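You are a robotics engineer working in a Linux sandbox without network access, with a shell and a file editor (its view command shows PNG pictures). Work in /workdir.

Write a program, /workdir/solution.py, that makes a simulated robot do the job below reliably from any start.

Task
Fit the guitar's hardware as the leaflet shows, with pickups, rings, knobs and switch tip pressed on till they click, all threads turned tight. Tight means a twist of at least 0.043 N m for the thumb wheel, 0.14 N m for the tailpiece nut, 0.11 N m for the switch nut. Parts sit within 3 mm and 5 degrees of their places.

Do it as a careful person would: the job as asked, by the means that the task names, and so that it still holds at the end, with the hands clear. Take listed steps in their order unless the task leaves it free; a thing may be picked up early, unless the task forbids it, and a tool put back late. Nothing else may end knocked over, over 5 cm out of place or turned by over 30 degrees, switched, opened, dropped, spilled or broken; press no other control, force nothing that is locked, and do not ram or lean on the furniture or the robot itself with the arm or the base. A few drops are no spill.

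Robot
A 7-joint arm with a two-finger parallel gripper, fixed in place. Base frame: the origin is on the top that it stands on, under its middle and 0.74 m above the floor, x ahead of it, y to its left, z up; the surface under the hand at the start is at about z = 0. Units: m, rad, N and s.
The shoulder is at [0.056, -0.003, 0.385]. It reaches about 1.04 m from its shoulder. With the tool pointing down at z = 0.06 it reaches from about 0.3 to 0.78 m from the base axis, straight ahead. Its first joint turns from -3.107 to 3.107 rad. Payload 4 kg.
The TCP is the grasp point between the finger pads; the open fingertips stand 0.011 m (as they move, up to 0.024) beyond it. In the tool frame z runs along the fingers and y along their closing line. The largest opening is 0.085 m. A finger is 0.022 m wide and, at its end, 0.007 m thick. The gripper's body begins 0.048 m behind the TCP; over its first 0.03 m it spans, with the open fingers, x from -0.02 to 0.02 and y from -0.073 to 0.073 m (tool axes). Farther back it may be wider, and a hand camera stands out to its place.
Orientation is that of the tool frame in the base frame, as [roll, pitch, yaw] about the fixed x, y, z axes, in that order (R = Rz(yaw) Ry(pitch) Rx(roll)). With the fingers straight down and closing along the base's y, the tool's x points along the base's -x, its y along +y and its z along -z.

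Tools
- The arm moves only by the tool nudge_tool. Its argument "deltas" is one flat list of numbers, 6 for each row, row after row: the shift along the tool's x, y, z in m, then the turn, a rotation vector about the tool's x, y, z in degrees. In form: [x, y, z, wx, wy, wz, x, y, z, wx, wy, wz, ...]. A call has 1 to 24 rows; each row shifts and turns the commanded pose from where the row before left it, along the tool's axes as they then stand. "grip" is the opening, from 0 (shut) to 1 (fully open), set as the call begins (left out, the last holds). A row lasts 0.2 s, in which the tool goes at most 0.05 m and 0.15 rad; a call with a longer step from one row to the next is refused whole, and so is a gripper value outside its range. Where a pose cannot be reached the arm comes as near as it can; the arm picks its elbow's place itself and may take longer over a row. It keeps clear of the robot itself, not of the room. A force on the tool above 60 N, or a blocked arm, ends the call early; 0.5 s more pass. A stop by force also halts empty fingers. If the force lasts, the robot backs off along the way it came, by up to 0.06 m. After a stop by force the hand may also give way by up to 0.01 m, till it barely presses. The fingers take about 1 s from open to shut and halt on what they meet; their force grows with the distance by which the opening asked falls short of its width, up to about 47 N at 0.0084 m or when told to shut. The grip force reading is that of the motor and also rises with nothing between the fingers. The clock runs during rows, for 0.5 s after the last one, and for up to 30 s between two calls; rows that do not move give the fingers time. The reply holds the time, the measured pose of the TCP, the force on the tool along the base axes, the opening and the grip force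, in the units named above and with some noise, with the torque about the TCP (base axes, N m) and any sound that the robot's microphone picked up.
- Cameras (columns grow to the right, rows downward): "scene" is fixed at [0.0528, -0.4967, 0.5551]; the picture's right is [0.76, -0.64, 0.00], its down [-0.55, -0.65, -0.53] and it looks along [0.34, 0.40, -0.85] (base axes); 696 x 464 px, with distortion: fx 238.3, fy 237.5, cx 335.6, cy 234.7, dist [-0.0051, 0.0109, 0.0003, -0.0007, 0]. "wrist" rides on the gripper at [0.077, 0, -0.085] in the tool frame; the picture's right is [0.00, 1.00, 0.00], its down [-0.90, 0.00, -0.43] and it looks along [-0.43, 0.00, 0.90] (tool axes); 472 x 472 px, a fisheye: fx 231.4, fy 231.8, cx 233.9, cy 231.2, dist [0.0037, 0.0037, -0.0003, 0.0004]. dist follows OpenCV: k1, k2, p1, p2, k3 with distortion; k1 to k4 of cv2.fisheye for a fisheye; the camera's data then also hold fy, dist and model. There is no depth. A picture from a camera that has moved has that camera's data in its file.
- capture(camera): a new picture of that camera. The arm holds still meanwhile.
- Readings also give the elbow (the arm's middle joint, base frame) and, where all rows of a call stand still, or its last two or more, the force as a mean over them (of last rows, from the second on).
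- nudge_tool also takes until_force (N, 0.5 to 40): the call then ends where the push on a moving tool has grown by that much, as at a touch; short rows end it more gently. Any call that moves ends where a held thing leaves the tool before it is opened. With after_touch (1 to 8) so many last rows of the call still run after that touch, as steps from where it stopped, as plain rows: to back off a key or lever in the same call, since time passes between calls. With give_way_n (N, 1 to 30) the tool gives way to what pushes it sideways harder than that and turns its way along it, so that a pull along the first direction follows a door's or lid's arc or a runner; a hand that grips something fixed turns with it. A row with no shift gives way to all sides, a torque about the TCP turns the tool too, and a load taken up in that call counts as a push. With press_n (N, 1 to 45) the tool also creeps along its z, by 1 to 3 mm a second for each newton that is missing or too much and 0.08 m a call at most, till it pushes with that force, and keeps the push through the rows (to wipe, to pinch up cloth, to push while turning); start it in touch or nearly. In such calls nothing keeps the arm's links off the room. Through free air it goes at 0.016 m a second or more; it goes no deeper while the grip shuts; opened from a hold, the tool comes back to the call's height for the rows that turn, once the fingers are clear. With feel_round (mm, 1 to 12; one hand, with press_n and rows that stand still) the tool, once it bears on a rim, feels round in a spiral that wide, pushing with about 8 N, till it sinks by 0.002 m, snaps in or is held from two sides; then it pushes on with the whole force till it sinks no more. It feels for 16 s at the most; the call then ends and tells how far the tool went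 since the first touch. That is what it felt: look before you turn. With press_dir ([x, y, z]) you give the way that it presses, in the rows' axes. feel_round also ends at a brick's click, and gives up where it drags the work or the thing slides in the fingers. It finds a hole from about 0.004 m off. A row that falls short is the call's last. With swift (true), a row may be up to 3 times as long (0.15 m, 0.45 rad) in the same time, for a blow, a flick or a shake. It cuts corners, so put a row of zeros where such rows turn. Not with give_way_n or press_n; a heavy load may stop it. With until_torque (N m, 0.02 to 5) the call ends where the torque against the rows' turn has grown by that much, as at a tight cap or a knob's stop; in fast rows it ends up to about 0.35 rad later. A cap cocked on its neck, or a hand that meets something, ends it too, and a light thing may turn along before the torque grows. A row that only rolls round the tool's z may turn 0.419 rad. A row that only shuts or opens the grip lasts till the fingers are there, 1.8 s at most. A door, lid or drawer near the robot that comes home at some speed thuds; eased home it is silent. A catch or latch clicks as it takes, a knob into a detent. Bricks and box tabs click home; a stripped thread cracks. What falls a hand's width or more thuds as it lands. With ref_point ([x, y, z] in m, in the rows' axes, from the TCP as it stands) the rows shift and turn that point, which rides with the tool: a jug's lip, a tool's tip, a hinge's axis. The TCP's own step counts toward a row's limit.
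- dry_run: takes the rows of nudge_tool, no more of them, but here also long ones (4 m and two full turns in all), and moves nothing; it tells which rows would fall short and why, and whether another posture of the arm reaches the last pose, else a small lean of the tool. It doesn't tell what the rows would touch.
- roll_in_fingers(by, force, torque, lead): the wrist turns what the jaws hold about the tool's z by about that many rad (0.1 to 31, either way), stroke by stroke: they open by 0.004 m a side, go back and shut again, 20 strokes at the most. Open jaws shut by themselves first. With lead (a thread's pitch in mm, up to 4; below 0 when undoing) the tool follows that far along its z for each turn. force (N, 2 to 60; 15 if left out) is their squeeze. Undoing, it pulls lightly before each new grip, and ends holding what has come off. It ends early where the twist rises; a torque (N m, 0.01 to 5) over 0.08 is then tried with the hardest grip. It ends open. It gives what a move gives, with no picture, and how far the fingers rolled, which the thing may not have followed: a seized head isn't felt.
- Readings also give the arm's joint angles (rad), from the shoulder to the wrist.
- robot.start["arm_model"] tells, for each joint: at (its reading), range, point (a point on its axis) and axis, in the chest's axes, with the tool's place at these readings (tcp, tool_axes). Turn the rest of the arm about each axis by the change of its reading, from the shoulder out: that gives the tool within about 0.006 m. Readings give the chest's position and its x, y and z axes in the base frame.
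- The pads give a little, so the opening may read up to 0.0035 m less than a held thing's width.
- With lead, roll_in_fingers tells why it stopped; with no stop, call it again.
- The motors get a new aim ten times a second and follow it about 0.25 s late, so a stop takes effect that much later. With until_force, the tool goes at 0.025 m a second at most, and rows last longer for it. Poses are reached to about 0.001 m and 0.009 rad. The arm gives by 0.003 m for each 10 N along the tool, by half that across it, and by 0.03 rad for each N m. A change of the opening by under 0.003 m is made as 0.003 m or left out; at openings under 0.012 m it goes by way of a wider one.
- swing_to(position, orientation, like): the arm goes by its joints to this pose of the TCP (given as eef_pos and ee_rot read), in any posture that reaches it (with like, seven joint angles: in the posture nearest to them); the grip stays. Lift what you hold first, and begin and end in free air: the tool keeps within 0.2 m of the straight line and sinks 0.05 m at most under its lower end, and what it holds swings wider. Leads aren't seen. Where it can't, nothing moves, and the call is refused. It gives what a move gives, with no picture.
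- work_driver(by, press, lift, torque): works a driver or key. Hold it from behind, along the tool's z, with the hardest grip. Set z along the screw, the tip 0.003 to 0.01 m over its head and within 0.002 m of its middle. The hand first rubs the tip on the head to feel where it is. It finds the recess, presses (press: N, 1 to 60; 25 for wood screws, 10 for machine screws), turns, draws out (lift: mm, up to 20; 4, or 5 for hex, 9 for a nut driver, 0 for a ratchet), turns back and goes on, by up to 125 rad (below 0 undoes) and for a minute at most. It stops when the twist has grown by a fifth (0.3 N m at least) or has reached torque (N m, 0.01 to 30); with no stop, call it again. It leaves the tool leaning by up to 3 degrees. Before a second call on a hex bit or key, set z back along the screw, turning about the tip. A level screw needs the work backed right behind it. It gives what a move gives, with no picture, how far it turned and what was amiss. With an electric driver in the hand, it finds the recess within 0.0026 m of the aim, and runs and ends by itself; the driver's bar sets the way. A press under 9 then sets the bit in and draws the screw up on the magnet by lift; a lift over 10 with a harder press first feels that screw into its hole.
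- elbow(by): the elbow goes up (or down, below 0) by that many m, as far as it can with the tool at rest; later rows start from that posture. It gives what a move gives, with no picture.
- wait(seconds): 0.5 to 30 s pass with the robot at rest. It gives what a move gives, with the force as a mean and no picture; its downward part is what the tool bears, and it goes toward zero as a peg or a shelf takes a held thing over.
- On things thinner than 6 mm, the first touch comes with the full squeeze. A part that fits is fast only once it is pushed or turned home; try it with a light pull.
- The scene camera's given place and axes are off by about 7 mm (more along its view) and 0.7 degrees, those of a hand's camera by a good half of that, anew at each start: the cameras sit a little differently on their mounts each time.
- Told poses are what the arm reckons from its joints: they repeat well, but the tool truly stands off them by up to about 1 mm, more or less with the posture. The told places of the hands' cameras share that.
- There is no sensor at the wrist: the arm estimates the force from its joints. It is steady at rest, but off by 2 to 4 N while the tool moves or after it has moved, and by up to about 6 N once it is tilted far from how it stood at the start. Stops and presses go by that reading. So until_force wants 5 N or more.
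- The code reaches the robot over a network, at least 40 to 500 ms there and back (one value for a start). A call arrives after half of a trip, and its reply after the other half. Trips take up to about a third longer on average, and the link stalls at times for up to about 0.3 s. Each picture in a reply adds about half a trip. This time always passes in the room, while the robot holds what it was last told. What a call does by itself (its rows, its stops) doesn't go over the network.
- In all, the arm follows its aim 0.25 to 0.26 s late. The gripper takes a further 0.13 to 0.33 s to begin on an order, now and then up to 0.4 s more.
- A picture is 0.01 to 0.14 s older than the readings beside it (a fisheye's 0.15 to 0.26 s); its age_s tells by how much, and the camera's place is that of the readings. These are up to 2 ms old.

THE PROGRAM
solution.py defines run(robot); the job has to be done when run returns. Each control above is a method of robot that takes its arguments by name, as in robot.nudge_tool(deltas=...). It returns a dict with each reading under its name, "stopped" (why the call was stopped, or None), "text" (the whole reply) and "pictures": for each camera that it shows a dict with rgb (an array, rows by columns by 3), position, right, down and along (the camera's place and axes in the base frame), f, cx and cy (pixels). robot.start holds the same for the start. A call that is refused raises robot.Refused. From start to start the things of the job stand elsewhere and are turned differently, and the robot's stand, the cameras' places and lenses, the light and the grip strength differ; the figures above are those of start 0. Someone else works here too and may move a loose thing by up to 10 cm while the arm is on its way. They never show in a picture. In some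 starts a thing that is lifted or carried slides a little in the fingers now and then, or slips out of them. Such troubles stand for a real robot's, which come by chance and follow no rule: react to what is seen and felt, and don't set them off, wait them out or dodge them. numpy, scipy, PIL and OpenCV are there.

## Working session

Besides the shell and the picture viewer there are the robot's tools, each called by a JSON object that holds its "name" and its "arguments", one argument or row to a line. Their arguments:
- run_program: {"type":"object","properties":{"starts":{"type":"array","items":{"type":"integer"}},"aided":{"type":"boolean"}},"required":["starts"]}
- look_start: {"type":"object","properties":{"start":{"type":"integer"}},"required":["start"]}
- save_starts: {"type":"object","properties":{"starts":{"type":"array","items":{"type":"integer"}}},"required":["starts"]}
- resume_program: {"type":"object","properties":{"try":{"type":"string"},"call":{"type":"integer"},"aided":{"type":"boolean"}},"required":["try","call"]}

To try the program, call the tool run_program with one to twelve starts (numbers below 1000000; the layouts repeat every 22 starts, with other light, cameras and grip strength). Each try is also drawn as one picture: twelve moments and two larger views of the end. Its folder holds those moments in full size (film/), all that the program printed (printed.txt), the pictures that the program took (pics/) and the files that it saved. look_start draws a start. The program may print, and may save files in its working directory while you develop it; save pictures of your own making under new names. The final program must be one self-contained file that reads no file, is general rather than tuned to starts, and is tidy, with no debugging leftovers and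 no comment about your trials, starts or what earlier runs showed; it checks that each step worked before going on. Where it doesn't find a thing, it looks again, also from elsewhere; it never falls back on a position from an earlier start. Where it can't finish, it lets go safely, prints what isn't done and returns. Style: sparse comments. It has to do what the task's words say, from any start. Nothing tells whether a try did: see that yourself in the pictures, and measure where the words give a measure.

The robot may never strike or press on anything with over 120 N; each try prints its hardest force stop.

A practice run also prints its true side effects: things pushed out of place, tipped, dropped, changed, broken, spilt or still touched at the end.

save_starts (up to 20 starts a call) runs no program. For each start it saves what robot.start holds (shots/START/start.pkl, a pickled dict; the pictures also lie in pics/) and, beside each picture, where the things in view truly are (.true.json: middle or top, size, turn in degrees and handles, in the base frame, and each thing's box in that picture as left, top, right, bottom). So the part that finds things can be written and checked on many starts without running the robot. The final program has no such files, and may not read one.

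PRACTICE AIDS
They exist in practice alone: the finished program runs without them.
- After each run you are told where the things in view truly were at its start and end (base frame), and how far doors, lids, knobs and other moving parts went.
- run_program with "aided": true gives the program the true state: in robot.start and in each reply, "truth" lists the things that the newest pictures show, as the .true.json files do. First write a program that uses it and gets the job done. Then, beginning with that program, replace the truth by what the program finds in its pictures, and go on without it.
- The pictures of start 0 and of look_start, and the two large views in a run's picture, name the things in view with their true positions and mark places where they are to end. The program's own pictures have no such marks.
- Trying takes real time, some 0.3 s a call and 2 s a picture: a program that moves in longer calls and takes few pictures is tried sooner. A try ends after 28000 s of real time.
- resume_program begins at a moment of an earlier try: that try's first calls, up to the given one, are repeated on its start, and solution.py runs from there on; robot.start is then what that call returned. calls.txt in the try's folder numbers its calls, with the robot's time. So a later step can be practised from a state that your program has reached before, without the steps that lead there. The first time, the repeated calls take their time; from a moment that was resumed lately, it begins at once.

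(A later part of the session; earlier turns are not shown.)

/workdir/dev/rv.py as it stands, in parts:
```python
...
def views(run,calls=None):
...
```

{"name": "run_program", "arguments": {
  "starts": [0,2,3,4,5,7,8,13,19,20],
  "aided": true
}}

```text
start 0: the program ran to its end; ended at 6089 s after 3009 calls; force stops 0; side effects: none; picture: runs/026_start0/film.png
truly, at the start (base frame, m): guitar bridge middle [0.505, -0.092, 0.006], turned 169.0 degrees; guitar tailpiece middle [0.483, -0.374, 0.006], turned -3.0 degrees; switch plate middle [0.168, -0.285, 0.018], turned 90.0 degrees; guitar pickup middle [0.111, 0.411, 0.013], turned -80.0 degrees; pickup ring middle [0.403, -0.22, 0.004], turned -2.0 degrees; guitar pickup middle [0.251, 0.387, 0.013], turned 37.0 degrees; pickup ring middle [0.32, -0.236, 0.004], turned -20.0 degrees; thumb wheel middle [0.168, -0.185, 0.019], turned -90.0 degrees; tailpiece nut middle [0.022, -0.25, 0.007], turned 146.0 degrees; thumb wheel middle [0.168, -0.235, 0.019], turned -90.0 degrees; tailpiece nut middle [-0.016, -0.347, 0.007], turned 6.0 degrees; volume knob middle [0.233, -0.185, 0.008], turned -90.0 degrees; volume knob middle [0.071, -0.484, 0.008], turned -124.0 degrees; tone knob middle [0.5, -0.203, 0.008], turned -100.0 degrees; tone knob middle [0.254, -0.345, 0.008], turned -55.0 degrees; switch nut middle [0.164, -0.35, 0.016], turned -92.0 degrees
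truly, at the end (base frame, m): guitar bridge middle [0.294, 0.119, 0.059], turned -81.0 degrees; guitar tailpiece middle [0.285, 0.171, 0.049], turned 99.0 degrees; switch plate middle [0.403, -0.063, 0.045], turned 159.0 degrees; guitar pickup middle [0.302, 0.067, 0.042], turned -81.0 degrees; pickup ring middle [0.317, -0.028, 0.047], turned 99.0 degrees; guitar pickup middle [0.317, -0.028, 0.042], turned -81.0 degrees; pickup ring middle [0.302, 0.067, 0.047], turned 99.0 degrees; tailpiece nut middle [0.325, 0.178, 0.061], turned -84.0 degrees; tailpiece nut middle [0.244, 0.165, 0.061], turned 151.0 degrees; volume knob middle [0.233, -0.185, 0.008], turned -90.0 degrees; volume knob middle [0.071, -0.484, 0.008], turned -124.0 degrees; tone knob middle [0.5, -0.203, 0.008], turned -100.0 degrees; tone knob middle [0.254, -0.345, 0.008], turned -55.0 degrees; switch nut middle [0.164, -0.35, 0.016], turned -92.0 degrees; switch tip middle [0.105, -0.296, 0.006], turned -71.0 degrees; electric guitar middle [0.339, -0.176, 0.037], turned -81.0 degrees
Trying again: the tailpiece nut is not home
Trying again: the hand fell short (stopped in row 3: the held thing left the tool; the commanded pose is now the measured one)
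Trying again: the hand fell short (stopped in row 3: the held thing left the tool; the commanded pose is now the measured one)
Trying again: the hand fell short (None)
Trying again: the switch nut is not where it should be
Trying again: the switch nut is not where it should be
Trying again: the switch nut is not where it should be
Trying again: the switch nut is not where it should be
Trying again: the switch nut is not where it should be
Trying again: the switch nut is not where it should be
Trying again: the switch nut is not where it should be
Trying again: the switch nut is not where it should be
Stopped: the switch nut is not where it should be
Not done: ['switch nut', 'switch tip', 'gold knob', 'gold knob', 'black knob', 'black knob'] cpu 184 MB 336

start 2: the program ran to its end; ended at 4556 s after 2414 calls; force stops 0; side effects: none; picture: runs/026_start2/film.png
truly, at the start (base frame, m): guitar bridge middle [0.496, -0.175, 0.006], turned -21.0 degrees; guitar tailpiece middle [0.488, -0.431, 0.006], turned 172.0 degrees; switch plate middle [0.168, -0.335, 0.018], turned 90.0 degrees; guitar pickup middle [0.075, 0.407, 0.013], turned -34.0 degrees; pickup ring middle [0.403, -0.27, 0.004], turned -2.0 degrees; guitar pickup middle [0.458, 0.356, 0.013], turned -156.0 degrees; pickup ring middle [0.318, -0.29, 0.004], turned 9.0 degrees; thumb wheel middle [0.168, -0.235, 0.019], turned -90.0 degrees; tailpiece nut middle [0.047, -0.465, 0.007], turned 57.0 degrees; thumb wheel middle [0.157, -0.27, 0.011], turned -84.0 degrees; tailpiece nut middle [-0.043, -0.418, 0.007], turned -20.0 degrees; volume knob middle [0.233, -0.235, 0.008], turned -90.0 degrees; volume knob middle [0.245, -0.333, 0.008], turned -123.0 degrees; tone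 knob middle [0.016, -0.291, 0.008], turned -21.0 degrees; tone knob middle [0.253, -0.398, 0.008], turned -84.0 degrees; switch nut middle [0.168, -0.385, 0.02], turned -90.0 degrees
truly, at the end (base frame, m): guitar bridge middle [0.294, 0.073, 0.059], turned -90.0 degrees; guitar tailpiece middle [0.293, 0.126, 0.049], turned -90.0 degrees; switch plate middle [0.375, -0.124, 0.045], turned 150.0 degrees; guitar pickup middle [0.294, 0.02, 0.042], turned -89.0 degrees; pickup ring middle [0.295, -0.076, 0.047], turned 90.0 degrees; guitar pickup middle [0.295, -0.076, 0.042], turned 90.0 degrees; pickup ring middle [0.294, 0.019, 0.048], turned 90.0 degrees; tailpiece nut middle [0.335, 0.126, 0.061], turned 163.0 degrees; tailpiece nut middle [0.253, 0.125, 0.062], turned 103.0 degrees; volume knob middle [0.186, 0.061, 0.053], turned 90.0 degrees; volume knob middle [0.206, 0.005, 0.053], turned 43.0 degrees; tone knob middle [0.18, 0.119, 0.053], turned 128.0 degrees; tone knob middle [0.202, 0.175, 0.053], turned 142.0 degrees; switch nut middle [0.375, -0.124, 0.051], turned -40.0 degrees; switch tip middle [0.375, -0.124, 0.071], turned -59.0 degrees; electric guitar middle [0.294, -0.226, 0.037], turned -90.0 degrees
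Trying again: the tailpiece nut is not home
Trying again: the tailpiece nut is not home
Trying again: the pickup ring is not home
Trying again: the pickup ring is not home
Trying again: the pickup ring is not home
Trying again: the pickup ring is not home
Trying again: the pickup ring is not home
Trying again: the pickup ring is not home
Not done: [] cpu 99 MB 327

start 3: the program ran to its end; ended at 3917 s after 1676 calls; force stops 0; side effects: none; picture: runs/026_start3/film.png
truly, at the start (base frame, m): guitar bridge middle [0.492, -0.248, 0.006], turned -19.0 degrees; guitar tailpiece middle [0.496, -0.455, 0.006], turned 158.0 degrees; switch plate middle [0.168, -0.335, 0.018], turned 90.0 degrees; guitar pickup middle [0.041, 0.271, 0.013], turned -76.0 degrees; pickup ring middle [0.403, -0.27, 0.004], turned -2.0 degrees; guitar pickup middle [0.24, 0.359, 0.013], turned 57.0 degrees; pickup ring middle [0.32, -0.397, 0.004], turned -20.0 degrees; thumb wheel middle [0.172, -0.246, 0.016], turned -84.0 degrees; tailpiece nut middle [0.052, -0.398, 0.007], turned -161.0 degrees; thumb wheel middle [0.168, -0.285, 0.019], turned -90.0 degrees; tailpiece nut middle [0.088, -0.281, 0.007], turned 94.0 degrees; volume knob middle [0.023, -0.486, 0.008], turned 149.0 degrees; volume knob middle [0.231, -0.229, 0.008], turned -105.0 degrees; tone knob middle [0.512, -0.34, 0.008], turned -81.0 degrees; tone knob middle [0.162, -0.429, 0.008], turned -63.0 degrees; switch nut middle [0.168, -0.385, 0.02], turned -90.0 degrees
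truly, at the end (base frame, m): guitar bridge middle [0.297, 0.071, 0.059], turned 90.0 degrees; guitar tailpiece middle [0.298, 0.124, 0.049], turned -89.0 degrees; switch plate middle [0.378, -0.125, 0.045], turned 149.0 degrees; guitar pickup middle [0.297, 0.018, 0.042], turned -89.0 degrees; pickup ring middle [0.298, -0.078, 0.047], turned 91.0 degrees; guitar pickup middle [0.298, -0.078, 0.042], turned -89.0 degrees; pickup ring middle [0.297, 0.018, 0.047], turned 90.0 degrees; tailpiece nut middle [0.338, 0.124, 0.061], turned -53.0 degrees; tailpiece nut middle [0.256, 0.124, 0.061], turned -147.0 degrees; volume knob middle [0.209, 0.004, 0.053], turned -121.0 degrees; volume knob middle [0.189, 0.06, 0.053], turned -75.0 degrees; tone knob middle [0.183, 0.118, 0.053], turned 59.0 degrees; tone knob middle [0.205, 0.174, 0.053], turned 72.0 degrees; switch nut middle [0.378, -0.126, 0.051], turned -40.0 degrees; switch tip middle [0.378, -0.126, 0.071], turned -28.0 degrees; electric guitar middle [0.296, -0.227, 0.037], turned -90.0 degrees
Trying again: the tailpiece is not in the fingers
Not done: [] cpu 54 MB 338

start 4: the program ran to its end; ended at 2313 s after 1070 calls; force stops 0; side effects: none; picture: runs/026_start4/film.png
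truly, at the start (base frame, m): guitar bridge middle [0.494, -0.168, 0.006], turned 2.0 degrees; guitar tailpiece middle [0.499, -0.386, 0.006], turned 14.0 degrees; switch plate middle [0.168, -0.285, 0.018], turned 90.0 degrees; guitar pickup middle [0.289, 0.41, 0.013], turned 94.0 degrees; pickup ring middle [0.403, -0.22, 0.004], turned -2.0 degrees; guitar pickup middle [0.063, 0.319, 0.013], turned -46.0 degrees; pickup ring middle [0.422, -0.357, 0.004], turned 12.0 degrees; thumb wheel middle [0.168, -0.185, 0.019], turned -90.0 degrees; tailpiece nut middle [0.043, -0.363, 0.007], turned -81.0 degrees; thumb wheel middle [0.156, -0.233, 0.015], turned -90.0 degrees; tailpiece nut middle [0.231, -0.348, 0.007], turned -124.0 degrees; volume knob middle [0.233, -0.185, 0.008], turned -90.0 degrees; volume knob middle [0.064, -0.406, 0.008], turned -157.0 degrees; tone knob middle [0.243, -0.292, 0.008], turned -82.0 degrees; tone knob middle [0.499, -0.283, 0.008], turned 163.0 degrees; switch nut middle [0.168, -0.335, 0.02], turned -90.0 degrees
truly, at the end (base frame, m): guitar bridge middle [0.304, 0.122, 0.059], turned 90.0 degrees; guitar tailpiece middle [0.304, 0.174, 0.049], turned 90.0 degrees; switch plate middle [0.168, -0.285, 0.018], turned 90.0 degrees; guitar pickup middle [0.303, 0.067, 0.042], turned 89.0 degrees; pickup ring middle [0.403, -0.22, 0.004], turned -2.0 degrees; guitar pickup middle [0.303, -0.028, 0.042], turned -90.0 degrees; pickup ring middle [0.303, -0.029, 0.047], turned 90.0 degrees; thumb wheel middle [0.34, 0.121, 0.05], turned -28.0 degrees; tailpiece nut middle [0.344, 0.173, 0.061], turned 32.0 degrees; thumb wheel middle [0.266, 0.121, 0.05], turned -44.0 degrees; tailpiece nut middle [0.262, 0.173, 0.062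], turned -68.0 degrees; volume knob middle [0.233, -0.185, 0.008], turned -90.0 degrees; volume knob middle [0.064, -0.406, 0.008], turned -157.0 degrees; tone knob middle [0.243, -0.292, 0.008], turned -82.0 degrees; tone knob middle [0.499, -0.283, 0.008], turned 163.0 degrees; switch nut middle [0.168, -0.335, 0.02], turned -90.0 degrees
Trying again: the thumb wheel is not where it should be
Trying again: the thumb wheel is not where it should be
Trying again: the hand fell short (stopped in row 5: the held thing left the tool; the commanded pose is now the measured one)
Trying again: the tailpiece nut is not where it should be
Trying again: the hand fell short (stopped in row 3: the held thing left the tool; the commanded pose is now the measured one)
ne 1677, in fit
    super().fit(job)
    ~~~~~~~~~~~^^^^^
  File "solution.py", line 1556, in fit
    self.fetch(job)
    ~~~~~~~~~~^^^^^
  File "solution.py", line 1399, in fetch
    part = self.inspect(part)
  File "solution.py", line 1664, in inspect
    p = super().inspect(guess); s.say('inspect', s.desc(guess), '->', p and s.desc(p), p and s.err(p)); return p
  File "solution.py", line 1216, in inspect
    self.search(guess.centre)
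    ~~~~~~~~~~~^^^^^^^^^^^^^^
  File "solution.py", line 1194, in search
    self.note(views, [(middle - 150, middle + 150) for middle in unplaced(self.room.frame, place)[:2]])
    ~~~~~~~~~^^^^^^^^^^^^^^^^^^^^^^^^^^^^^^^^^^^^^^^^^^^^^^^^^^^^^^^^^^^^^^^^^^^^^^^^^^^^^^^^^^^^^^^^^^
  File "solution.py", line 1661, in note
    t = time.process_time(); super().note(views, box); r = s.room
                             ~~~~~~~~~~~~^^^^^^^^^^^^
  File "solution.py", line 1201, in note
    for parts in find_parts(views, room, kinds, box, base) for part in parts if part.score > 0.17
                 ~~~~~~~~~~^^^^^^^^^^^^^^^^^^^^^^^^^^^^^^^
  File "solution.py", line 962, in find_parts
    found = [guess for guess in guesses(kind, layers if kind.round else own)
                                ~~~~~~~^^^^^^^^^^^^^^^^^^^^^^^^^^^^^^^^^^^^^
  File "solution.py", line 919, in guesses
    best, best_yaw = np.full(edges.shape[:2], -1.0), np.zeros(edges.shape[:2])
                             ^^^^^^^^^^^
AttributeError: 'float' object has no attribute 'shape'

Not done: ['pickup ring', 'switch plate', 'switch nut', 'switch tip', 'gold knob', 'gold knob', 'black knob', 'black knob'] cpu 58 MB 328

start 5: the program ran to its end; ended at 6802 s after 2273 calls; force stops 0; side effects: none; picture: runs/026_start5/film.png
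truly, at the start (base frame, m): guitar bridge middle [0.502, -0.355, 0.006], turned 21.0 degrees; guitar tailpiece middle [0.49, -0.675, 0.006], turned 14.0 degrees; switch plate middle [0.168, -0.535, 0.018], turned 90.0 degrees; guitar pickup middle [0.356, 0.129, 0.013], turned 98.0 degrees; pickup ring middle [0.403, -0.47, 0.004], turned -2.0 degrees; guitar pickup middle [0.154, 0.129, 0.013], turned 47.0 degrees; pickup ring middle [0.499, -0.484, 0.004], turned -3.0 degrees; thumb wheel middle [0.168, -0.435, 0.019], turned -90.0 degrees; tailpiece nut middle [0.048, -0.652, 0.007], turned -83.0 degrees; thumb wheel middle [0.168, -0.485, 0.019], turned -90.0 degrees; tailpiece nut middle [0.008, -0.602, 0.007], turned -156.0 degrees; volume knob middle [0.233, -0.435, 0.008], turned -90.0 degrees; volume knob middle [0.089, -0.732, 0.008], turned -64.0 degrees; tone knob middle [0.247, -0.505, 0.008], turned -52.0 degrees; tone knob middle [0.003, -0.514, 0.008], turned -178.0 degrees; switch nut middle [0.168, -0.585, 0.02], turned -90.0 degrees
truly, at the end (base frame, m): guitar bridge middle [0.297, -0.128, 0.059], turned 96.0 degrees; guitar tailpiece middle [0.292, -0.076, 0.049], turned -84.0 degrees; switch plate middle [0.168, -0.535, 0.018], turned 90.0 degrees; guitar pickup middle [0.356, 0.129, 0.013], turned 98.0 degrees; pickup ring middle [0.403, -0.47, 0.004], turned -2.0 degrees; guitar pickup middle [0.154, 0.129, 0.013], turned 47.0 degrees; pickup ring middle [0.499, -0.484, 0.004], turned -3.0 degrees; tailpiece nut middle [0.252, -0.08, 0.061], turned 50.0 degrees; tailpiece nut middle [0.333, -0.072, 0.061], turned -90.0 degrees; volume knob middle [0.233, -0.435, 0.008], turned -90.0 degrees; volume knob middle [0.089, -0.732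, 0.008], turned -64.0 degrees; tone knob middle [0.247, -0.505, 0.008], turned -52.0 degrees; tone knob middle [0.003, -0.514, 0.008], turned -178.0 degrees; switch nut middle [0.168, -0.585, 0.02], turned -90.0 degrees; switch tip middle [0.126, -0.664, 0.01], turned -120.0 degrees; electric guitar middle [0.325, -0.425, 0.037], turned -84.0 degrees
Trying again: no silver pickup could be taken
Trying again: the hand fell short (None)
Trying again: the fingers did not pass the neck
Trying again: the fingers did not pass the neck
Trying again: the fingers did not pass the neck
Trying again: the fingers did not pass the neck
Trying again: the fingers did not pass the neck
Trying again: the fingers did not pass the neck
Stopped: the fingers did not pass the neck
Not done: ['silver pickup', 'black pickup', 'pickup ring', 'pickup ring', 'switch plate', 'switch nut', 'switch tip', 'gold knob', 'gold knob', 'black knob', 'black knob'] cpu 129 MB 329

start 7: the program ran to its end; ended at 2575 s after 1215 calls; force stops 1, the hardest at 286 N; side effects: wj guitar was pushed out of place; picture: runs/026_start7/film.png
truly, at the start (base frame, m): guitar bridge middle [0.505, -0.237, 0.006], turned 1.0 degrees; guitar tailpiece middle [0.493, -0.507, 0.006], turned 164.0 degrees; switch plate middle [0.168, -0.335, 0.018], turned 90.0 degrees; guitar pickup middle [0.19, 0.33, 0.013], turned -79.0 degrees; pickup ring middle [0.403, -0.27, 0.004], turned -2.0 degrees; guitar pickup middle [0.283, 0.33, 0.013], turned 72.0 degrees; pickup ring middle [0.272, -0.309, 0.004], turned -16.0 degrees; thumb wheel middle [0.168, -0.235, 0.019], turned -90.0 degrees; tailpiece nut middle [0.1, -0.588, 0.007], turned 68.0 degrees; thumb wheel middle [0.165, -0.27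, 0.015], turned -93.0 degrees; tailpiece nut middle [0.005, -0.45, 0.007], turned 103.0 degrees; volume knob middle [0.092, -0.3, 0.008], turned -80.0 degrees; volume knob middle [0.492, -0.336, 0.008], turned -81.0 degrees; tone knob middle [0.009, -0.235, 0.008], turned -69.0 degrees; tone knob middle [0.345, -0.355, 0.008], turned -103.0 degrees; switch nut middle [0.168, -0.385, 0.02], turned -90.0 degrees
truly, at the end (base frame, m): guitar bridge middle [0.301, 0.071, 0.059], turned 100.0 degrees; guitar tailpiece middle [0.29, 0.122, 0.049], turned -79.0 degrees; switch plate middle [0.168, -0.335, 0.018], turned 90.0 degrees; guitar pickup middle [0.31, 0.018, 0.048], turned -80.0 degrees; pickup ring middle [0.328, -0.077, 0.047], turned 100.0 degrees; guitar pickup middle [0.328, -0.077, 0.042], turned 100.0 degrees; pickup ring middle [0.309, -0.003, 0.057], turned -81.0 degrees; thumb wheel middle [0.337, 0.077, 0.05], turned 41.0 degrees; tailpiece nut middle [0.25, 0.114, 0.061], turned 126.0 degrees; thumb wheel middle [0.264, 0.064, 0.05], turned 27.0 degrees; tailpiece nut middle [0.331, 0.129, 0.062], turned -134.0 degrees; volume knob middle [0.092, -0.3, 0.008], turned -80.0 degrees; volume knob middle [0.492, -0.336, 0.008], turned -81.0 degrees; tone knob middle [0.009, -0.235, 0.008], turned -69.0 degrees; tone knob middle [0.345, -0.355, 0.008], turned -103.0 degrees; switch nut middle [0.168, -0.385, 0.02], turned -90.0 degrees
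Trying again: the tailpiece is not in the fingers
Trying again: the swing fell short (the held thing left the tool; the commanded pose is now the measured one)
Trying again: the pickup ring is not where it should be
Trying again: the pickup ring is not home
Trying again: the pickup ring is not home
Trying again: the hand fell short (None)
Trying again: the pickup ring is not home
Trying again: the pickup ring is not where it should be
Traceback (most recent call last):
  File "solution.py", line 1689, in run
    try: step()
         ~~~~^^
  File "solution.py", line 1683, in work
    s.insist(s.fit, job); s.insist(s.turn_guitar, s.room.frame[2])
    ~~~~~~~~^^^^^^^^^^^^
  File "solution.py", line 1567, in insist
    self.recover(trouble)
    ~~~~~~~~~~~~^^^^^^^^^
  File "solution.py", line 1552, in recover
    self.search(part.centre)
    ~~~~~~~~~~~^^^^^^^^^^^^^
  File "solution.py", line 1194, in search
    self.note(views, [(middle - 150, middle + 150) for middle in unplaced(self.room.frame, place)[:2]])
    ~~~~~~~~~^^^^^^^^^^^^^^^^^^^^^^^^^^^^^^^^^^^^^^^^^^^^^^^^^^^^^^^^^^^^^^^^^^^^^^^^^^^^^^^^^^^^^^^^^^
  File "solution.py", line 1661, in note
    t = time.process_time(); super().note(views, box); r = s.room
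                             ~~~~~~~~~~~~^^^^^^^^^^^^
  File "solution.py", line 1201, in note
    for parts in find_parts(views, room, kinds, box, base) for part in parts if part.score > 0.17
                 ~~~~~~~~~~^^^^^^^^^^^^^^^^^^^^^^^^^^^^^^^
  File "solution.py", line 962, in find_parts
    found = [guess for guess in guesses(kind, layers if kind.round else own)
                                ~~~~~~~^^^^^^^^^^^^^^^^^^^^^^^^^^^^^^^^^^^^^
  File "solution.py", line 919, in guesses
    best, best_yaw = np.full(edges.shape[:2], -1.0), np.zeros(edges.shape[:2])
                             ^^^^^^^^^^^
AttributeError: 'float' object has no attribute 'shape'

Not done: ['pickup ring', 'switch plate', 'switch nut', 'switch tip', 'gold knob', 'gold knob', 'black knob', 'black knob'] cpu 53 MB 326

start 8: the program ran to its end; ended at 3226 s after 1596 calls; force stops 0; side effects: none; picture: runs/026_start8/film.png
truly, at the start (base frame, m): guitar bridge middle [0.468, -0.38, 0.006], turned 1.0 degrees; guitar tailpiece middle [0.509, -0.322, 0.006], turned 175.0 degrees; switch plate middle [0.168, -0.435, 0.018], turned 90.0 degrees; guitar pickup middle [0.178, 0.333, 0.013], turned 27.0 degrees; pickup ring middle [0.403, -0.37, 0.004], turned -2.0 degrees; guitar pickup middle [0.363, 0.309, 0.013], turned 11.0 degrees; pickup ring middle [-0.001, -0.525, 0.004], turned -81.0 degrees; thumb wheel middle [0.168, -0.335, 0.019], turned -90.0 degrees; tailpiece nut middle [0.095, -0.448, 0.007], turned -25.0 degrees; thumb wheel middle [0.181, -0.37, 0.011], turned -90.0 degrees; tailpiece nut middle [0.002, -0.467, 0.007], turned -25.0 degrees; volume knob middle [0.233, -0.335, 0.008], turned -90.0 degrees; volume knob middle [0.295,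 -0.453, 0.008], turned -77.0 degrees; tone knob middle [0.226, -0.427, 0.008], turned -92.0 degrees; tone knob middle [0.298, -0.565, 0.008], turned -84.0 degrees; switch nut middle [0.168, -0.485, 0.02], turned -90.0 degrees
truly, at the end (base frame, m): guitar bridge middle [0.293, -0.029, 0.059], turned 90.0 degrees; guitar tailpiece middle [0.295, 0.024, 0.049], turned -91.0 degrees; switch plate middle [0.373, -0.227, 0.045], turned 134.0 degrees; guitar pickup middle [0.294, -0.082, 0.042], turned -90.0 degrees; pickup ring middle [0.294, -0.178, 0.047], turned 90.0 degrees; guitar pickup middle [0.294, -0.178, 0.042], turned -90.0 degrees; pickup ring middle [0.294, -0.082, 0.047], turned 90.0 degrees; tailpiece nut middle [0.335, 0.024, 0.061], turned 50.0 degrees; tailpiece nut middle [0.253, 0.024, 0.061], turned 51.0 degrees; volume knob middle [0.206, -0.096, 0.053], turned -120.0 degrees; volume knob middle [0.186, -0.04, 0.053], turned 28.0 degrees; tone knob middle [0.18, 0.018, 0.053], turned 43.0 degrees; tone knob middle [0.202, 0.074, 0.053], turned -9.0 degrees; switch nut middle [0.373, -0.226, 0.051], turned -70.0 degrees; switch tip middle [0.373, -0.226, 0.071], turned 171.0 degrees; electric guitar middle [0.291, -0.327, 0.037], turned -90.0 degrees
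Trying again: the switch tip is not in the fingers
Trying again: the hand fell short (None)
Not done: [] cpu 61 MB 339

start 13: the program ran to its end; ended at 2281 s after 1028 calls; force stops 0; side effects: none; picture: runs/026_start13/film.png
truly, at the start (base frame, m): guitar bridge middle [0.498, -0.168, 0.006], turned -28.0 degrees; guitar tailpiece middle [0.503, -0.376, 0.006], turned -8.0 degrees; switch plate middle [0.168, -0.335, 0.018], turned 90.0 degrees; guitar pickup middle [0.263, 0.366, 0.013], turned -51.0 degrees; pickup ring middle [0.403, -0.27, 0.004], turned -2.0 degrees; guitar pickup middle [0.374, 0.36, 0.013], turned 30.0 degrees; pickup ring middle [0.359, -0.451, 0.004], turned -12.0 degrees; thumb wheel middle [0.168, -0.235, 0.019], turned -90.0 degrees; tailpiece nut middle [-0.038, -0.283, 0.007], turned 76.0 degrees; thumb wheel middle [0.18, -0.274, 0.011], turned -86.0 degrees; tailpiece nut middle [0.03, -0.397, 0.007], turned 37.0 degrees; volume knob middle [0.233, -0.235, 0.008], turned -90.0 degrees; volume knob middle [0.028, -0.56, 0.008], turned 37.0 degrees; tone knob middle [0.331, -0.304, 0.008], turned -110.0 degrees; tone knob middle [0.116, -0.307, 0.008], turned -101.0 degrees; switch nut middle [0.168, -0.385, 0.02], turned -90.0 degrees
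truly, at the end (base frame, m): guitar bridge middle [0.303, 0.071, 0.059], turned -90.0 degrees; guitar tailpiece middle [0.304, 0.123, 0.049], turned 90.0 degrees; switch plate middle [0.168, -0.335, 0.018], turned 90.0 degrees; guitar pickup middle [0.303, 0.017, 0.042], turned -90.0 degrees; pickup ring middle [0.347, -0.055, 0.054], turned 31.0 degrees; guitar pickup middle [0.303, -0.079, 0.042], turned -90.0 degrees; pickup ring middle [0.359, -0.451, 0.004], turned -12.0 degrees; tailpiece nut middle [0.262, 0.123, 0.061], turned -156.0 degrees; thumb wheel middle [0.34, 0.071, 0.05], turned 81.0 degrees; tailpiece nut middle [0.344, 0.123, 0.061], turned 147.0 degrees; volume knob middle [0.233, -0.235, 0.008], turned -90.0 degrees; volume knob middle [0.028, -0.56, 0.008], turned 37.0 degrees; tone knob middle [0.331, -0.304, 0.008], turned -110.0 degrees; tone knob middle [0.116, -0.307, 0.008], turned -101.0 degrees; switch nut middle [0.168, -0.385, 0.02], turned -90.0 degrees; switch tip middle [0.094, -0.408, 0.006], turned 50.0 degrees
Trying again: the hand fell short (stopped in row 5: the held thing left the tool; the commanded pose is now the measured one)
Trying again: the tailpiece nut is not home
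Trying again: the tailpiece nut is not home
Trying again: the tailpiece nut is not home
Trying again: the swing fell short (the held thing left the tool; the commanded pose is now the measured one)
Traceback (most recent call last):
  File "solution.py", line 1689, in run
    try: step()
         ~~~~^^
  File "solution.py", line 1683, in work
    s.insist(s.fit, job); s.insist(s.turn_guitar, s.room.frame[2])
    ~~~~~~~~^^^^^^^^^^^^
  File "solution.py", line 1567, in insist
    self.recover(trouble)
    ~~~~~~~~~~~~^^^^^^^^^
  File "solution.py", line 1552, in recover
    self.search(part.centre)
    ~~~~~~~~~~~^^^^^^^^^^^^^
  File "solution.py", line 1194, in search
    self.note(views, [(middle - 150, middle + 150) for middle in unplaced(self.room.frame, place)[:2]])
    ~~~~~~~~~^^^^^^^^^^^^^^^^^^^^^^^^^^^^^^^^^^^^^^^^^^^^^^^^^^^^^^^^^^^^^^^^^^^^^^^^^^^^^^^^^^^^^^^^^^
  File "solution.py", line 1661, in note
    t = time.process_time(); super().note(views, box); r = s.room
                             ~~~~~~~~~~~~^^^^^^^^^^^^
  File "solution.py", line 1201, in note
    for parts in find_parts(views, room, kinds, box, base) for part in parts if part.score > 0.17
                 ~~~~~~~~~~^^^^^^^^^^^^^^^^^^^^^^^^^^^^^^^
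  File "solution.py", line 962, in find_parts
    found = [guess for guess in guesses(kind, layers if kind.round else own)
                                ~~~~~~~^^^^^^^^^^^^^^^^^^^^^^^^^^^^^^^^^^^^^
  File "solution.py", line 919, in guesses
    best, best_yaw = np.full(edges.shape[:2], -1.0), np.zeros(edges.shape[:2])
                             ^^^^^^^^^^^
AttributeError: 'float' object has no attribute 'shape'

Not done: ['pickup ring', 'pickup ring', 'switch plate', 'switch nut', 'switch tip', 'gold knob', 'gold knob', 'black knob', 'black knob'] cpu 44 MB 344

start 19: the program ran to its end; ended at 966 s after 446 calls; force stops 0; side effects: none; picture: runs/026_start19/film.png
truly, at the start (base frame, m): guitar bridge middle [0.496, -0.371, 0.006], turned 12.0 degrees; guitar tailpiece middle [0.483, -0.505, 0.006], turned -4.0 degrees; switch plate middle [0.168, -0.435, 0.018], turned 90.0 degrees; guitar pickup middle [0.078, 0.267, 0.013], turned 92.0 degrees; pickup ring middle [0.403, -0.37, 0.004], turned -2.0 degrees; guitar pickup middle [0.307, 0.265, 0.013], turned -98.0 degrees; pickup ring middle [0.308, -0.489, 0.004], turned -7.0 degrees; thumb wheel middle [0.168, -0.335, 0.019], turned -90.0 degrees; tailpiece nut middle [0.03, -0.455, 0.007], turned 81.0 degrees; thumb wheel middle [0.171, -0.371, 0.015], turned -79.0 degrees; tailpiece nut middle [0.013, -0.629, 0.007], turned 64.0 degrees; volume knob middle [0.05, -0.583, 0.008], turned 50.0 degrees; volume knob middle [0.302, -0.363, 0.008], turned -106.0 degrees; tone knob middle [0.492, -0.207, 0.008], turned 35.0 degrees; tone knob middle [0.217, -0.538, 0.008], turned -74.0 degrees; switch nut middle [0.167, -0.485, 0.02], turned -95.0 degrees
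truly, at the end (base frame, m): guitar bridge middle [0.496, -0.371, 0.006], turned 12.0 degrees; guitar tailpiece middle [0.303, 0.023, 0.049], turned 90.0 degrees; switch plate middle [0.168, -0.435, 0.018], turned 90.0 degrees; guitar pickup middle [0.078, 0.267, 0.013], turned 92.0 degrees; pickup ring middle [0.403, -0.37, 0.004], turned -2.0 degrees; guitar pickup middle [0.307, 0.265, 0.013], turned -98.0 degrees; pickup ring middle [0.308, -0.489, 0.004], turned -7.0 degrees; thumb wheel middle [0.34, -0.029, 0.05], turned 3.0 degrees; tailpiece nut middle [0.03, -0.455, 0.007], turned 81.0 degrees; thumb wheel middle [0.266, -0.029, 0.05], turned -20.0 degrees; tailpiece nut middle [0.013, -0.629, 0.007], turned 64.0 degrees; volume knob middle [0.05, -0.583, 0.008], turned 50.0 degrees; tone knob middle [0.492, -0.207, 0.008], turned 35.0 degrees; tone knob middle [0.217, -0.538, 0.008], turned -74.0 degrees; switch nut middle [0.167, -0.485, 0.02], turned -95.0 degrees; switch tip middle [0.007, -0.495, 0.006], turned 27.0 degrees
Trying again: the tailpiece is not in the fingers
Traceback (most recent call last):
  File "solution.py", line 1689, in run
    try: step()
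         ~~~~^^
  File "solution.py", line 1683, in work
    s.insist(s.fit, job); s.insist(s.turn_guitar, s.room.frame[2])
    ~~~~~~~~^^^^^^^^^^^^
  File "solution.py", line 1567, in insist
    self.recover(trouble)
    ~~~~~~~~~~~~^^^^^^^^^
  File "solution.py", line 1552, in recover
    self.search(part.centre)
    ~~~~~~~~~~~^^^^^^^^^^^^^
  File "solution.py", line 1194, in search
    self.note(views, [(middle - 150, middle + 150) for middle in unplaced(self.room.frame, place)[:2]])
    ~~~~~~~~~^^^^^^^^^^^^^^^^^^^^^^^^^^^^^^^^^^^^^^^^^^^^^^^^^^^^^^^^^^^^^^^^^^^^^^^^^^^^^^^^^^^^^^^^^^
  File "solution.py", line 1661, in note
    t = time.process_time(); super().note(views, box); r = s.room
                             ~~~~~~~~~~~~^^^^^^^^^^^^
  File "solution.py", line 1201, in note
    for parts in find_parts(views, room, kinds, box, base) for part in parts if part.score > 0.17
                 ~~~~~~~~~~^^^^^^^^^^^^^^^^^^^^^^^^^^^^^^^
  File "solution.py", line 962, in find_parts
    found = [guess for guess in guesses(kind, layers if kind.round else own)
                                ~~~~~~~^^^^^^^^^^^^^^^^^^^^^^^^^^^^^^^^^^^^^
  File "solution.py", line 919, in guesses
    best, best_yaw = np.full(edges.shape[:2], -1.0), np.zeros(edges.shape[:2])
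                             ^^^^^^^^^^^
AttributeError: 'float' object has no attribute 'shape'

Not done: ['tailpiece', 'tailpiece nut', 'tailpiece nut', 'bridge', 'silver pickup', 'black pickup', 'pickup ring', 'pickup ring', 'switch plate', 'switch nut', 'switch tip', 'gold knob', 'gold knob', 'black knob', 'black knob'] cpu 33 MB 344

start 20: the program ran to its end; ended at 1641 s after 770 calls; force stops 0; side effects: none; picture: runs/026_start20/film.png
truly, at the start (base frame, m): guitar bridge middle [0.63, 0.061, 0.006], turned 61.0 degrees; guitar tailpiece middle [0.715, -0.021, 0.006], turned 49.0 degrees; switch plate middle [0.497, -0.26, 0.018], turned 135.0 degrees; guitar pickup middle [0.05, 0.258, 0.013], turned 86.0 degrees; pickup ring middle [0.617, -0.047, 0.004], turned 43.0 degrees; guitar pickup middle [0.185, 0.334, 0.013], turned 49.0 degrees; pickup ring middle [0.741, -0.159, 0.004], turned 51.0 degrees; thumb wheel middle [0.439, -0.196, 0.015], turned -42.0 degrees; tailpiece nut middle [0.523, -0.474, 0.007], turned 163.0 degrees; thumb wheel middle [0.462, -0.224, 0.019], turned -45.0 degrees; tailpiece nut middle [0.42, -0.318, 0.007], turned -102.0 degrees; volume knob middle [0.472, -0.143, 0.008], turned -45.0 degrees; volume knob middle [0.328, -0.355, 0.008], turned 15.0 degrees; tone knob middle [0.608, -0.155, 0.008], turned -50.0 degrees; tone knob middle [0.858, -0.146, 0.008], turned 48.0 degrees; switch nut middle [0.532, -0.294, 0.02], turned -48.0 degrees
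truly, at the end (base frame, m): guitar bridge middle [0.63, 0.061, 0.006], turned 61.0 degrees; guitar tailpiece middle [0.267, 0.157, 0.049], turned 141.0 degrees; switch plate middle [0.497, -0.26, 0.018], turned 135.0 degrees; pickup ring middle [0.617, -0.047, 0.004], turned 43.0 degrees; guitar pickup middle [0.185, 0.334, 0.013], turned 49.0 degrees; pickup ring middle [0.741, -0.159, 0.004], turned 51.0 degrees; thumb wheel middle [0.285, 0.095, 0.05], turned 31.0 degrees; tailpiece nut middle [0.523, -0.474, 0.007], turned 163.0 degrees; thumb wheel middle [0.331, 0.153, 0.05], turned 23.0 degrees; tailpiece nut middle [0.293, 0.189, 0.062], turned -18.0 degrees; volume knob middle [0.472, -0.143, 0.008], turned -45.0 degrees; volume knob middle [0.328, -0.355, 0.008], turned 15.0 degrees; tone knob middle [0.608, -0.155, 0.008], turned -50.0 degrees; tone knob middle [0.858, -0.146, 0.008], turned 48.0 degrees; switch nut middle [0.532, -0.294, 0.02], turned -48.0 degrees; switch tip middle [0.65, -0.347, 0.01], turned -20.0 degrees
Trying again: the thumb wheel is not in the fingers
Trying again: the hand fell short (None)
Trying again: the fingers did not pass the neck
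Trying again: the fingers did not pass the neck
Trying again: the fingers did not pass the neck
Trying again: the fingers did not pass the neck
Trying again: the fingers did not pass the neck
Trying again: the fingers did not pass the neck
Trying again: the fingers did not pass the neck
Stopped: the fingers did not pass the neck
Not done: ['tailpiece nut', 'bridge', 'silver pickup', 'black pickup', 'pickup ring', 'pickup ring', 'switch plate', 'switch nut', 'switch tip', 'gold knob', 'gold knob', 'black knob', 'black knob'] cpu 63 MB 331
```

```bash
cd /workdir
sort -k2 -n tmp/mem.txt | tail -1; for s in 0 2 3 4 5 7 8 13 19 20; do echo $s $(stat -c %y runs/026_start$s/state99.pkl | cut -c12-19) $(tail -1 runs/026_start$s/calls.txt); done; echo; grep -h "held\|>>>" runs/026_start*/log.txt | grep -v "^>>> Trying again: the \(fing\|switch nut\|pickup ring is not h\)" | awk '/held err/{s=$0; gsub(/[\[\]]/," ",s); n=split(s,a," "); if (a[5]^2+a[6]^2+a[7]^2>4 || (a[11]-a[14])^2>4) print} /held  exp/{c++} END{print c" without truth"}' | head -60
```

```text
bash: line 177: setsid: command not found
0 07:26:12 2999 6088.9 s nudge_tool
2 07:19:24 2407 4556.1 s nudge_tool
3 07:08:03 1668 3916.4 s nudge_tool
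4 06:38:28 1069 2313.2 s nudge_tool
5 07:23:58 2273 6801.8 s nudge_tool
7 06:45:03 1214 2575.1 s nudge_tool
8 06:58:36 1596 3225.9 s nudge_tool
13 06:35:57 1027 2280.6 s nudge_tool
19 06:13:41 446 965.6 s nudge_tool
20 06:23:51 770 1640.9 s nudge_tool

[263 639s] held err [ 1.8 -1.   0.4] dyaw 0 tilt 21 exp tilt 21
[914 2103s] held err [-2.  0.  1.] dyaw -0 tilt 10 exp tilt 10
[337 775s] held err [ 0.3  0.8 -5. ] dyaw 0 tilt 48 exp tilt 16
[1108 2425s] held err [ 0.6  0.6 -0.7] dyaw -1 tilt 167 exp tilt 15
7 without truth
```

```bash
cd /workdir && tail -n +1 runs/026_start7/log.txt | cut -c1-190 | sed -n '/JOB 2/,/Traceback/p' | grep -v "touch.*home 12.3\|held err" | head -90
```

```text
[379 874s] JOB 2 tailpiece
[395 894s] inspect tailpiece 0.60 [ 191. -428.    6.] up 1.00 -> tailpiece 0.52 [ 191. -428.    6.] up 1.00 err [-0.3 -0.3  0. ] dyaw 0 tilt 0
[395 894s] pick [74.1  5.7] w 18 29
>>> Trying again: the tailpiece is not in the fingers
[422 935s] noted 4 views 3s rail parts rail 0.55 [-134. -231.    4.] up 1.00 2 16 lack [] weak []
[437 957s] inspect tailpiece 0.51 [ 206. -362.    6.] up 1.00 -> tailpiece 0.55 [ 206. -362.    6.] up 1.00 err [-0.3  0.1  0. ] dyaw 0 tilt 0
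[437 957s] pick [74.   5.7] w 18 29
[459 999s] put on [-179.9    5.7]
[469 1013s] touch -0.2 home -0.2 lean 10 
[470 1015s] JOB 3 tailpiece nut
[486 1038s] inspect tailpiece nut 0.46 [-298. -372.    6.] up 1.00 -> tailpiece nut 0.44 [-297. -372.    6.] up 1.00 err [-0.3 -0.3 -0.5] dyaw 0 tilt 0
[486 1038s] pick [90.   2.3] w 20 31
[508 1072s] put on [-149.8    2.3]
[601 1354s] JOB 4 tailpiece nut
[617 1377s] inspect tailpiece nut 0.46 [-203. -509.    6.] up 1.00 -> tailpiece nut 0.42 [-203. -509.    6.] up 1.00 err [-0.7  0.4 -0.5] dyaw 0 tilt 0
[617 1377s] pick [-210.    10.3] w 20 31
[640 1413s] put on [-149.8   10. ]
[733 1697s] JOB 5 bridge
[749 1717s] inspect bridge 0.36 [ 202. -158.    6.] up 1.00 -> bridge 0.44 [ 202. -158.    6.] up 1.00 err [-0.5 -0.5  0. ] dyaw 0 tilt 0
[749 1717s] pick [-268.7   10.3] w 14 25
[771 1757s] put on [-180.    10.2]
[778 1766s] touch 9.5 home 9.8 lean 10 
[779 1767s] JOB 6 silver pickup
[795 1792s] inspect silver pickup 0.55 [-21. 409.  13.] up 1.00 -> silver pickup 0.46 [-21. 409.  13.] up 1.00 err [-0.2 -0.4  0. ] dyaw 0 tilt 0
[795 1792s] pick [-197.8   10.3] w 38 49
[821 1871s] put on [-181.9   10. ]
[827 1880s] touch -12.9 home -13.8 lean 10 
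[837 1892s] touch -13.9 home -13.8 lean 10 clicked
[838 1894s] JOB 7 black pickup
[854 1929s] inspect black pickup 0.68 [-113.  408.   13.] up 1.00 -> black pickup 0.70 [-113.  409.   13.] up 1.00 err [ 0.4 -0.2  0. ] dyaw -0 tilt 0
[854 1929s] pick [-169.4   10.3] w 38 49
[882 1998s] put on [-179.7    8.8]
[892 2012s] touch -12.6 home -13.8 lean 10 
[905 2028s] touch -14.0 home -13.8 lean 10 clicked
[906 2030s] JOB 8 pickup ring
[922 2052s] inspect pickup ring 0.81 [ 100. -191.    4.] up 1.00 -> pickup ring 0.81 [ 100. -191.    4.] up 1.00 err [-0.2 -0.2  0. ] dyaw 0 tilt 0
[922 2052s] pick [88.  10.3] w 47 58
[952 2100s] put on [-180.1   10.2]
[958 2108s] touch 1.0 home -0.2 lean 10 
[972 2126s] touch -0.0 home -0.2 lean 10 clicked
[973 2128s] JOB 9 pickup ring
[973 2128s] turn to 10.3
[994 2171s] register [24.5  1.7 10.5]
[1009 2198s] inspect pickup ring 0.62 [ -30. -230.    4.] up 1.00 -> pickup ring 0.79 [ -31. -230.    4.] up 1.00 err [-0.1  0.   0. ] dyaw 0 tilt 0
[1009 2198s] pick [74.1 10.3] w 47 58
>>> Trying again: the swing fell short (the held thing left the tool; the commanded pose is now the measured one)
[1040 2261s] noted 4 views 4s rail parts rail 0.55 [-134. -231.    4.] up 1.00 2 9 lack [] weak []
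[1055 2309s] inspect pickup ring 0.74 [ -48. -161.    4.] up 1.00 -> pickup ring 0.67 [ -48. -161.    4.] up 1.00 err [-0.3 -1.1 -2. ] dyaw -0 tilt 178
[1055 2309s] pick [69.6 15.5] w 47 58
>>> Trying again: the pickup ring is not where it should be
[1077 2349s] noted 4 views 4s rail parts rail 0.55 [-134. -231.    4.] up 1.00 2 9 lack [] weak []
[1092 2396s] inspect pickup ring 0.74 [ -48. -160.    4.] up 1.00 -> pickup ring 0.67 [ -48. -161.    4.] up 1.00 err [-0.3 -1.  -2. ] dyaw -0 tilt 178
[1092 2396s] pick [69.5 15.5] w 47 58
[1114 2436s] put on [-169.5   15.3]
[1120 2444s] touch -0.0 home -0.2 lean 10 
[1134 2462s] touch -0.1 home -0.2 lean 10 
>>> Trying again: the pickup ring is not home
[1142 2474s] touch -0.0 home -0.2 lean 10 
[1156 2494s] touch 0.1 home -0.2 lean 10 
>>> Trying again: the pickup ring is not home
[1164 2506s] touch -0.4 home -0.2 lean 10 
>>> Trying again: the hand fell short (None)
[1186 2535s] touch 1.6 home -0.2 lean 10 
[1203 2558s] touch None home -0.2 lean 11 
>>> Trying again: the pickup ring is not home
[1211 2570s] touch None home -0.2 lean 10 
>>> Trying again: the pickup ring is not where it should be
>>> Traceback (most recent call last):
```

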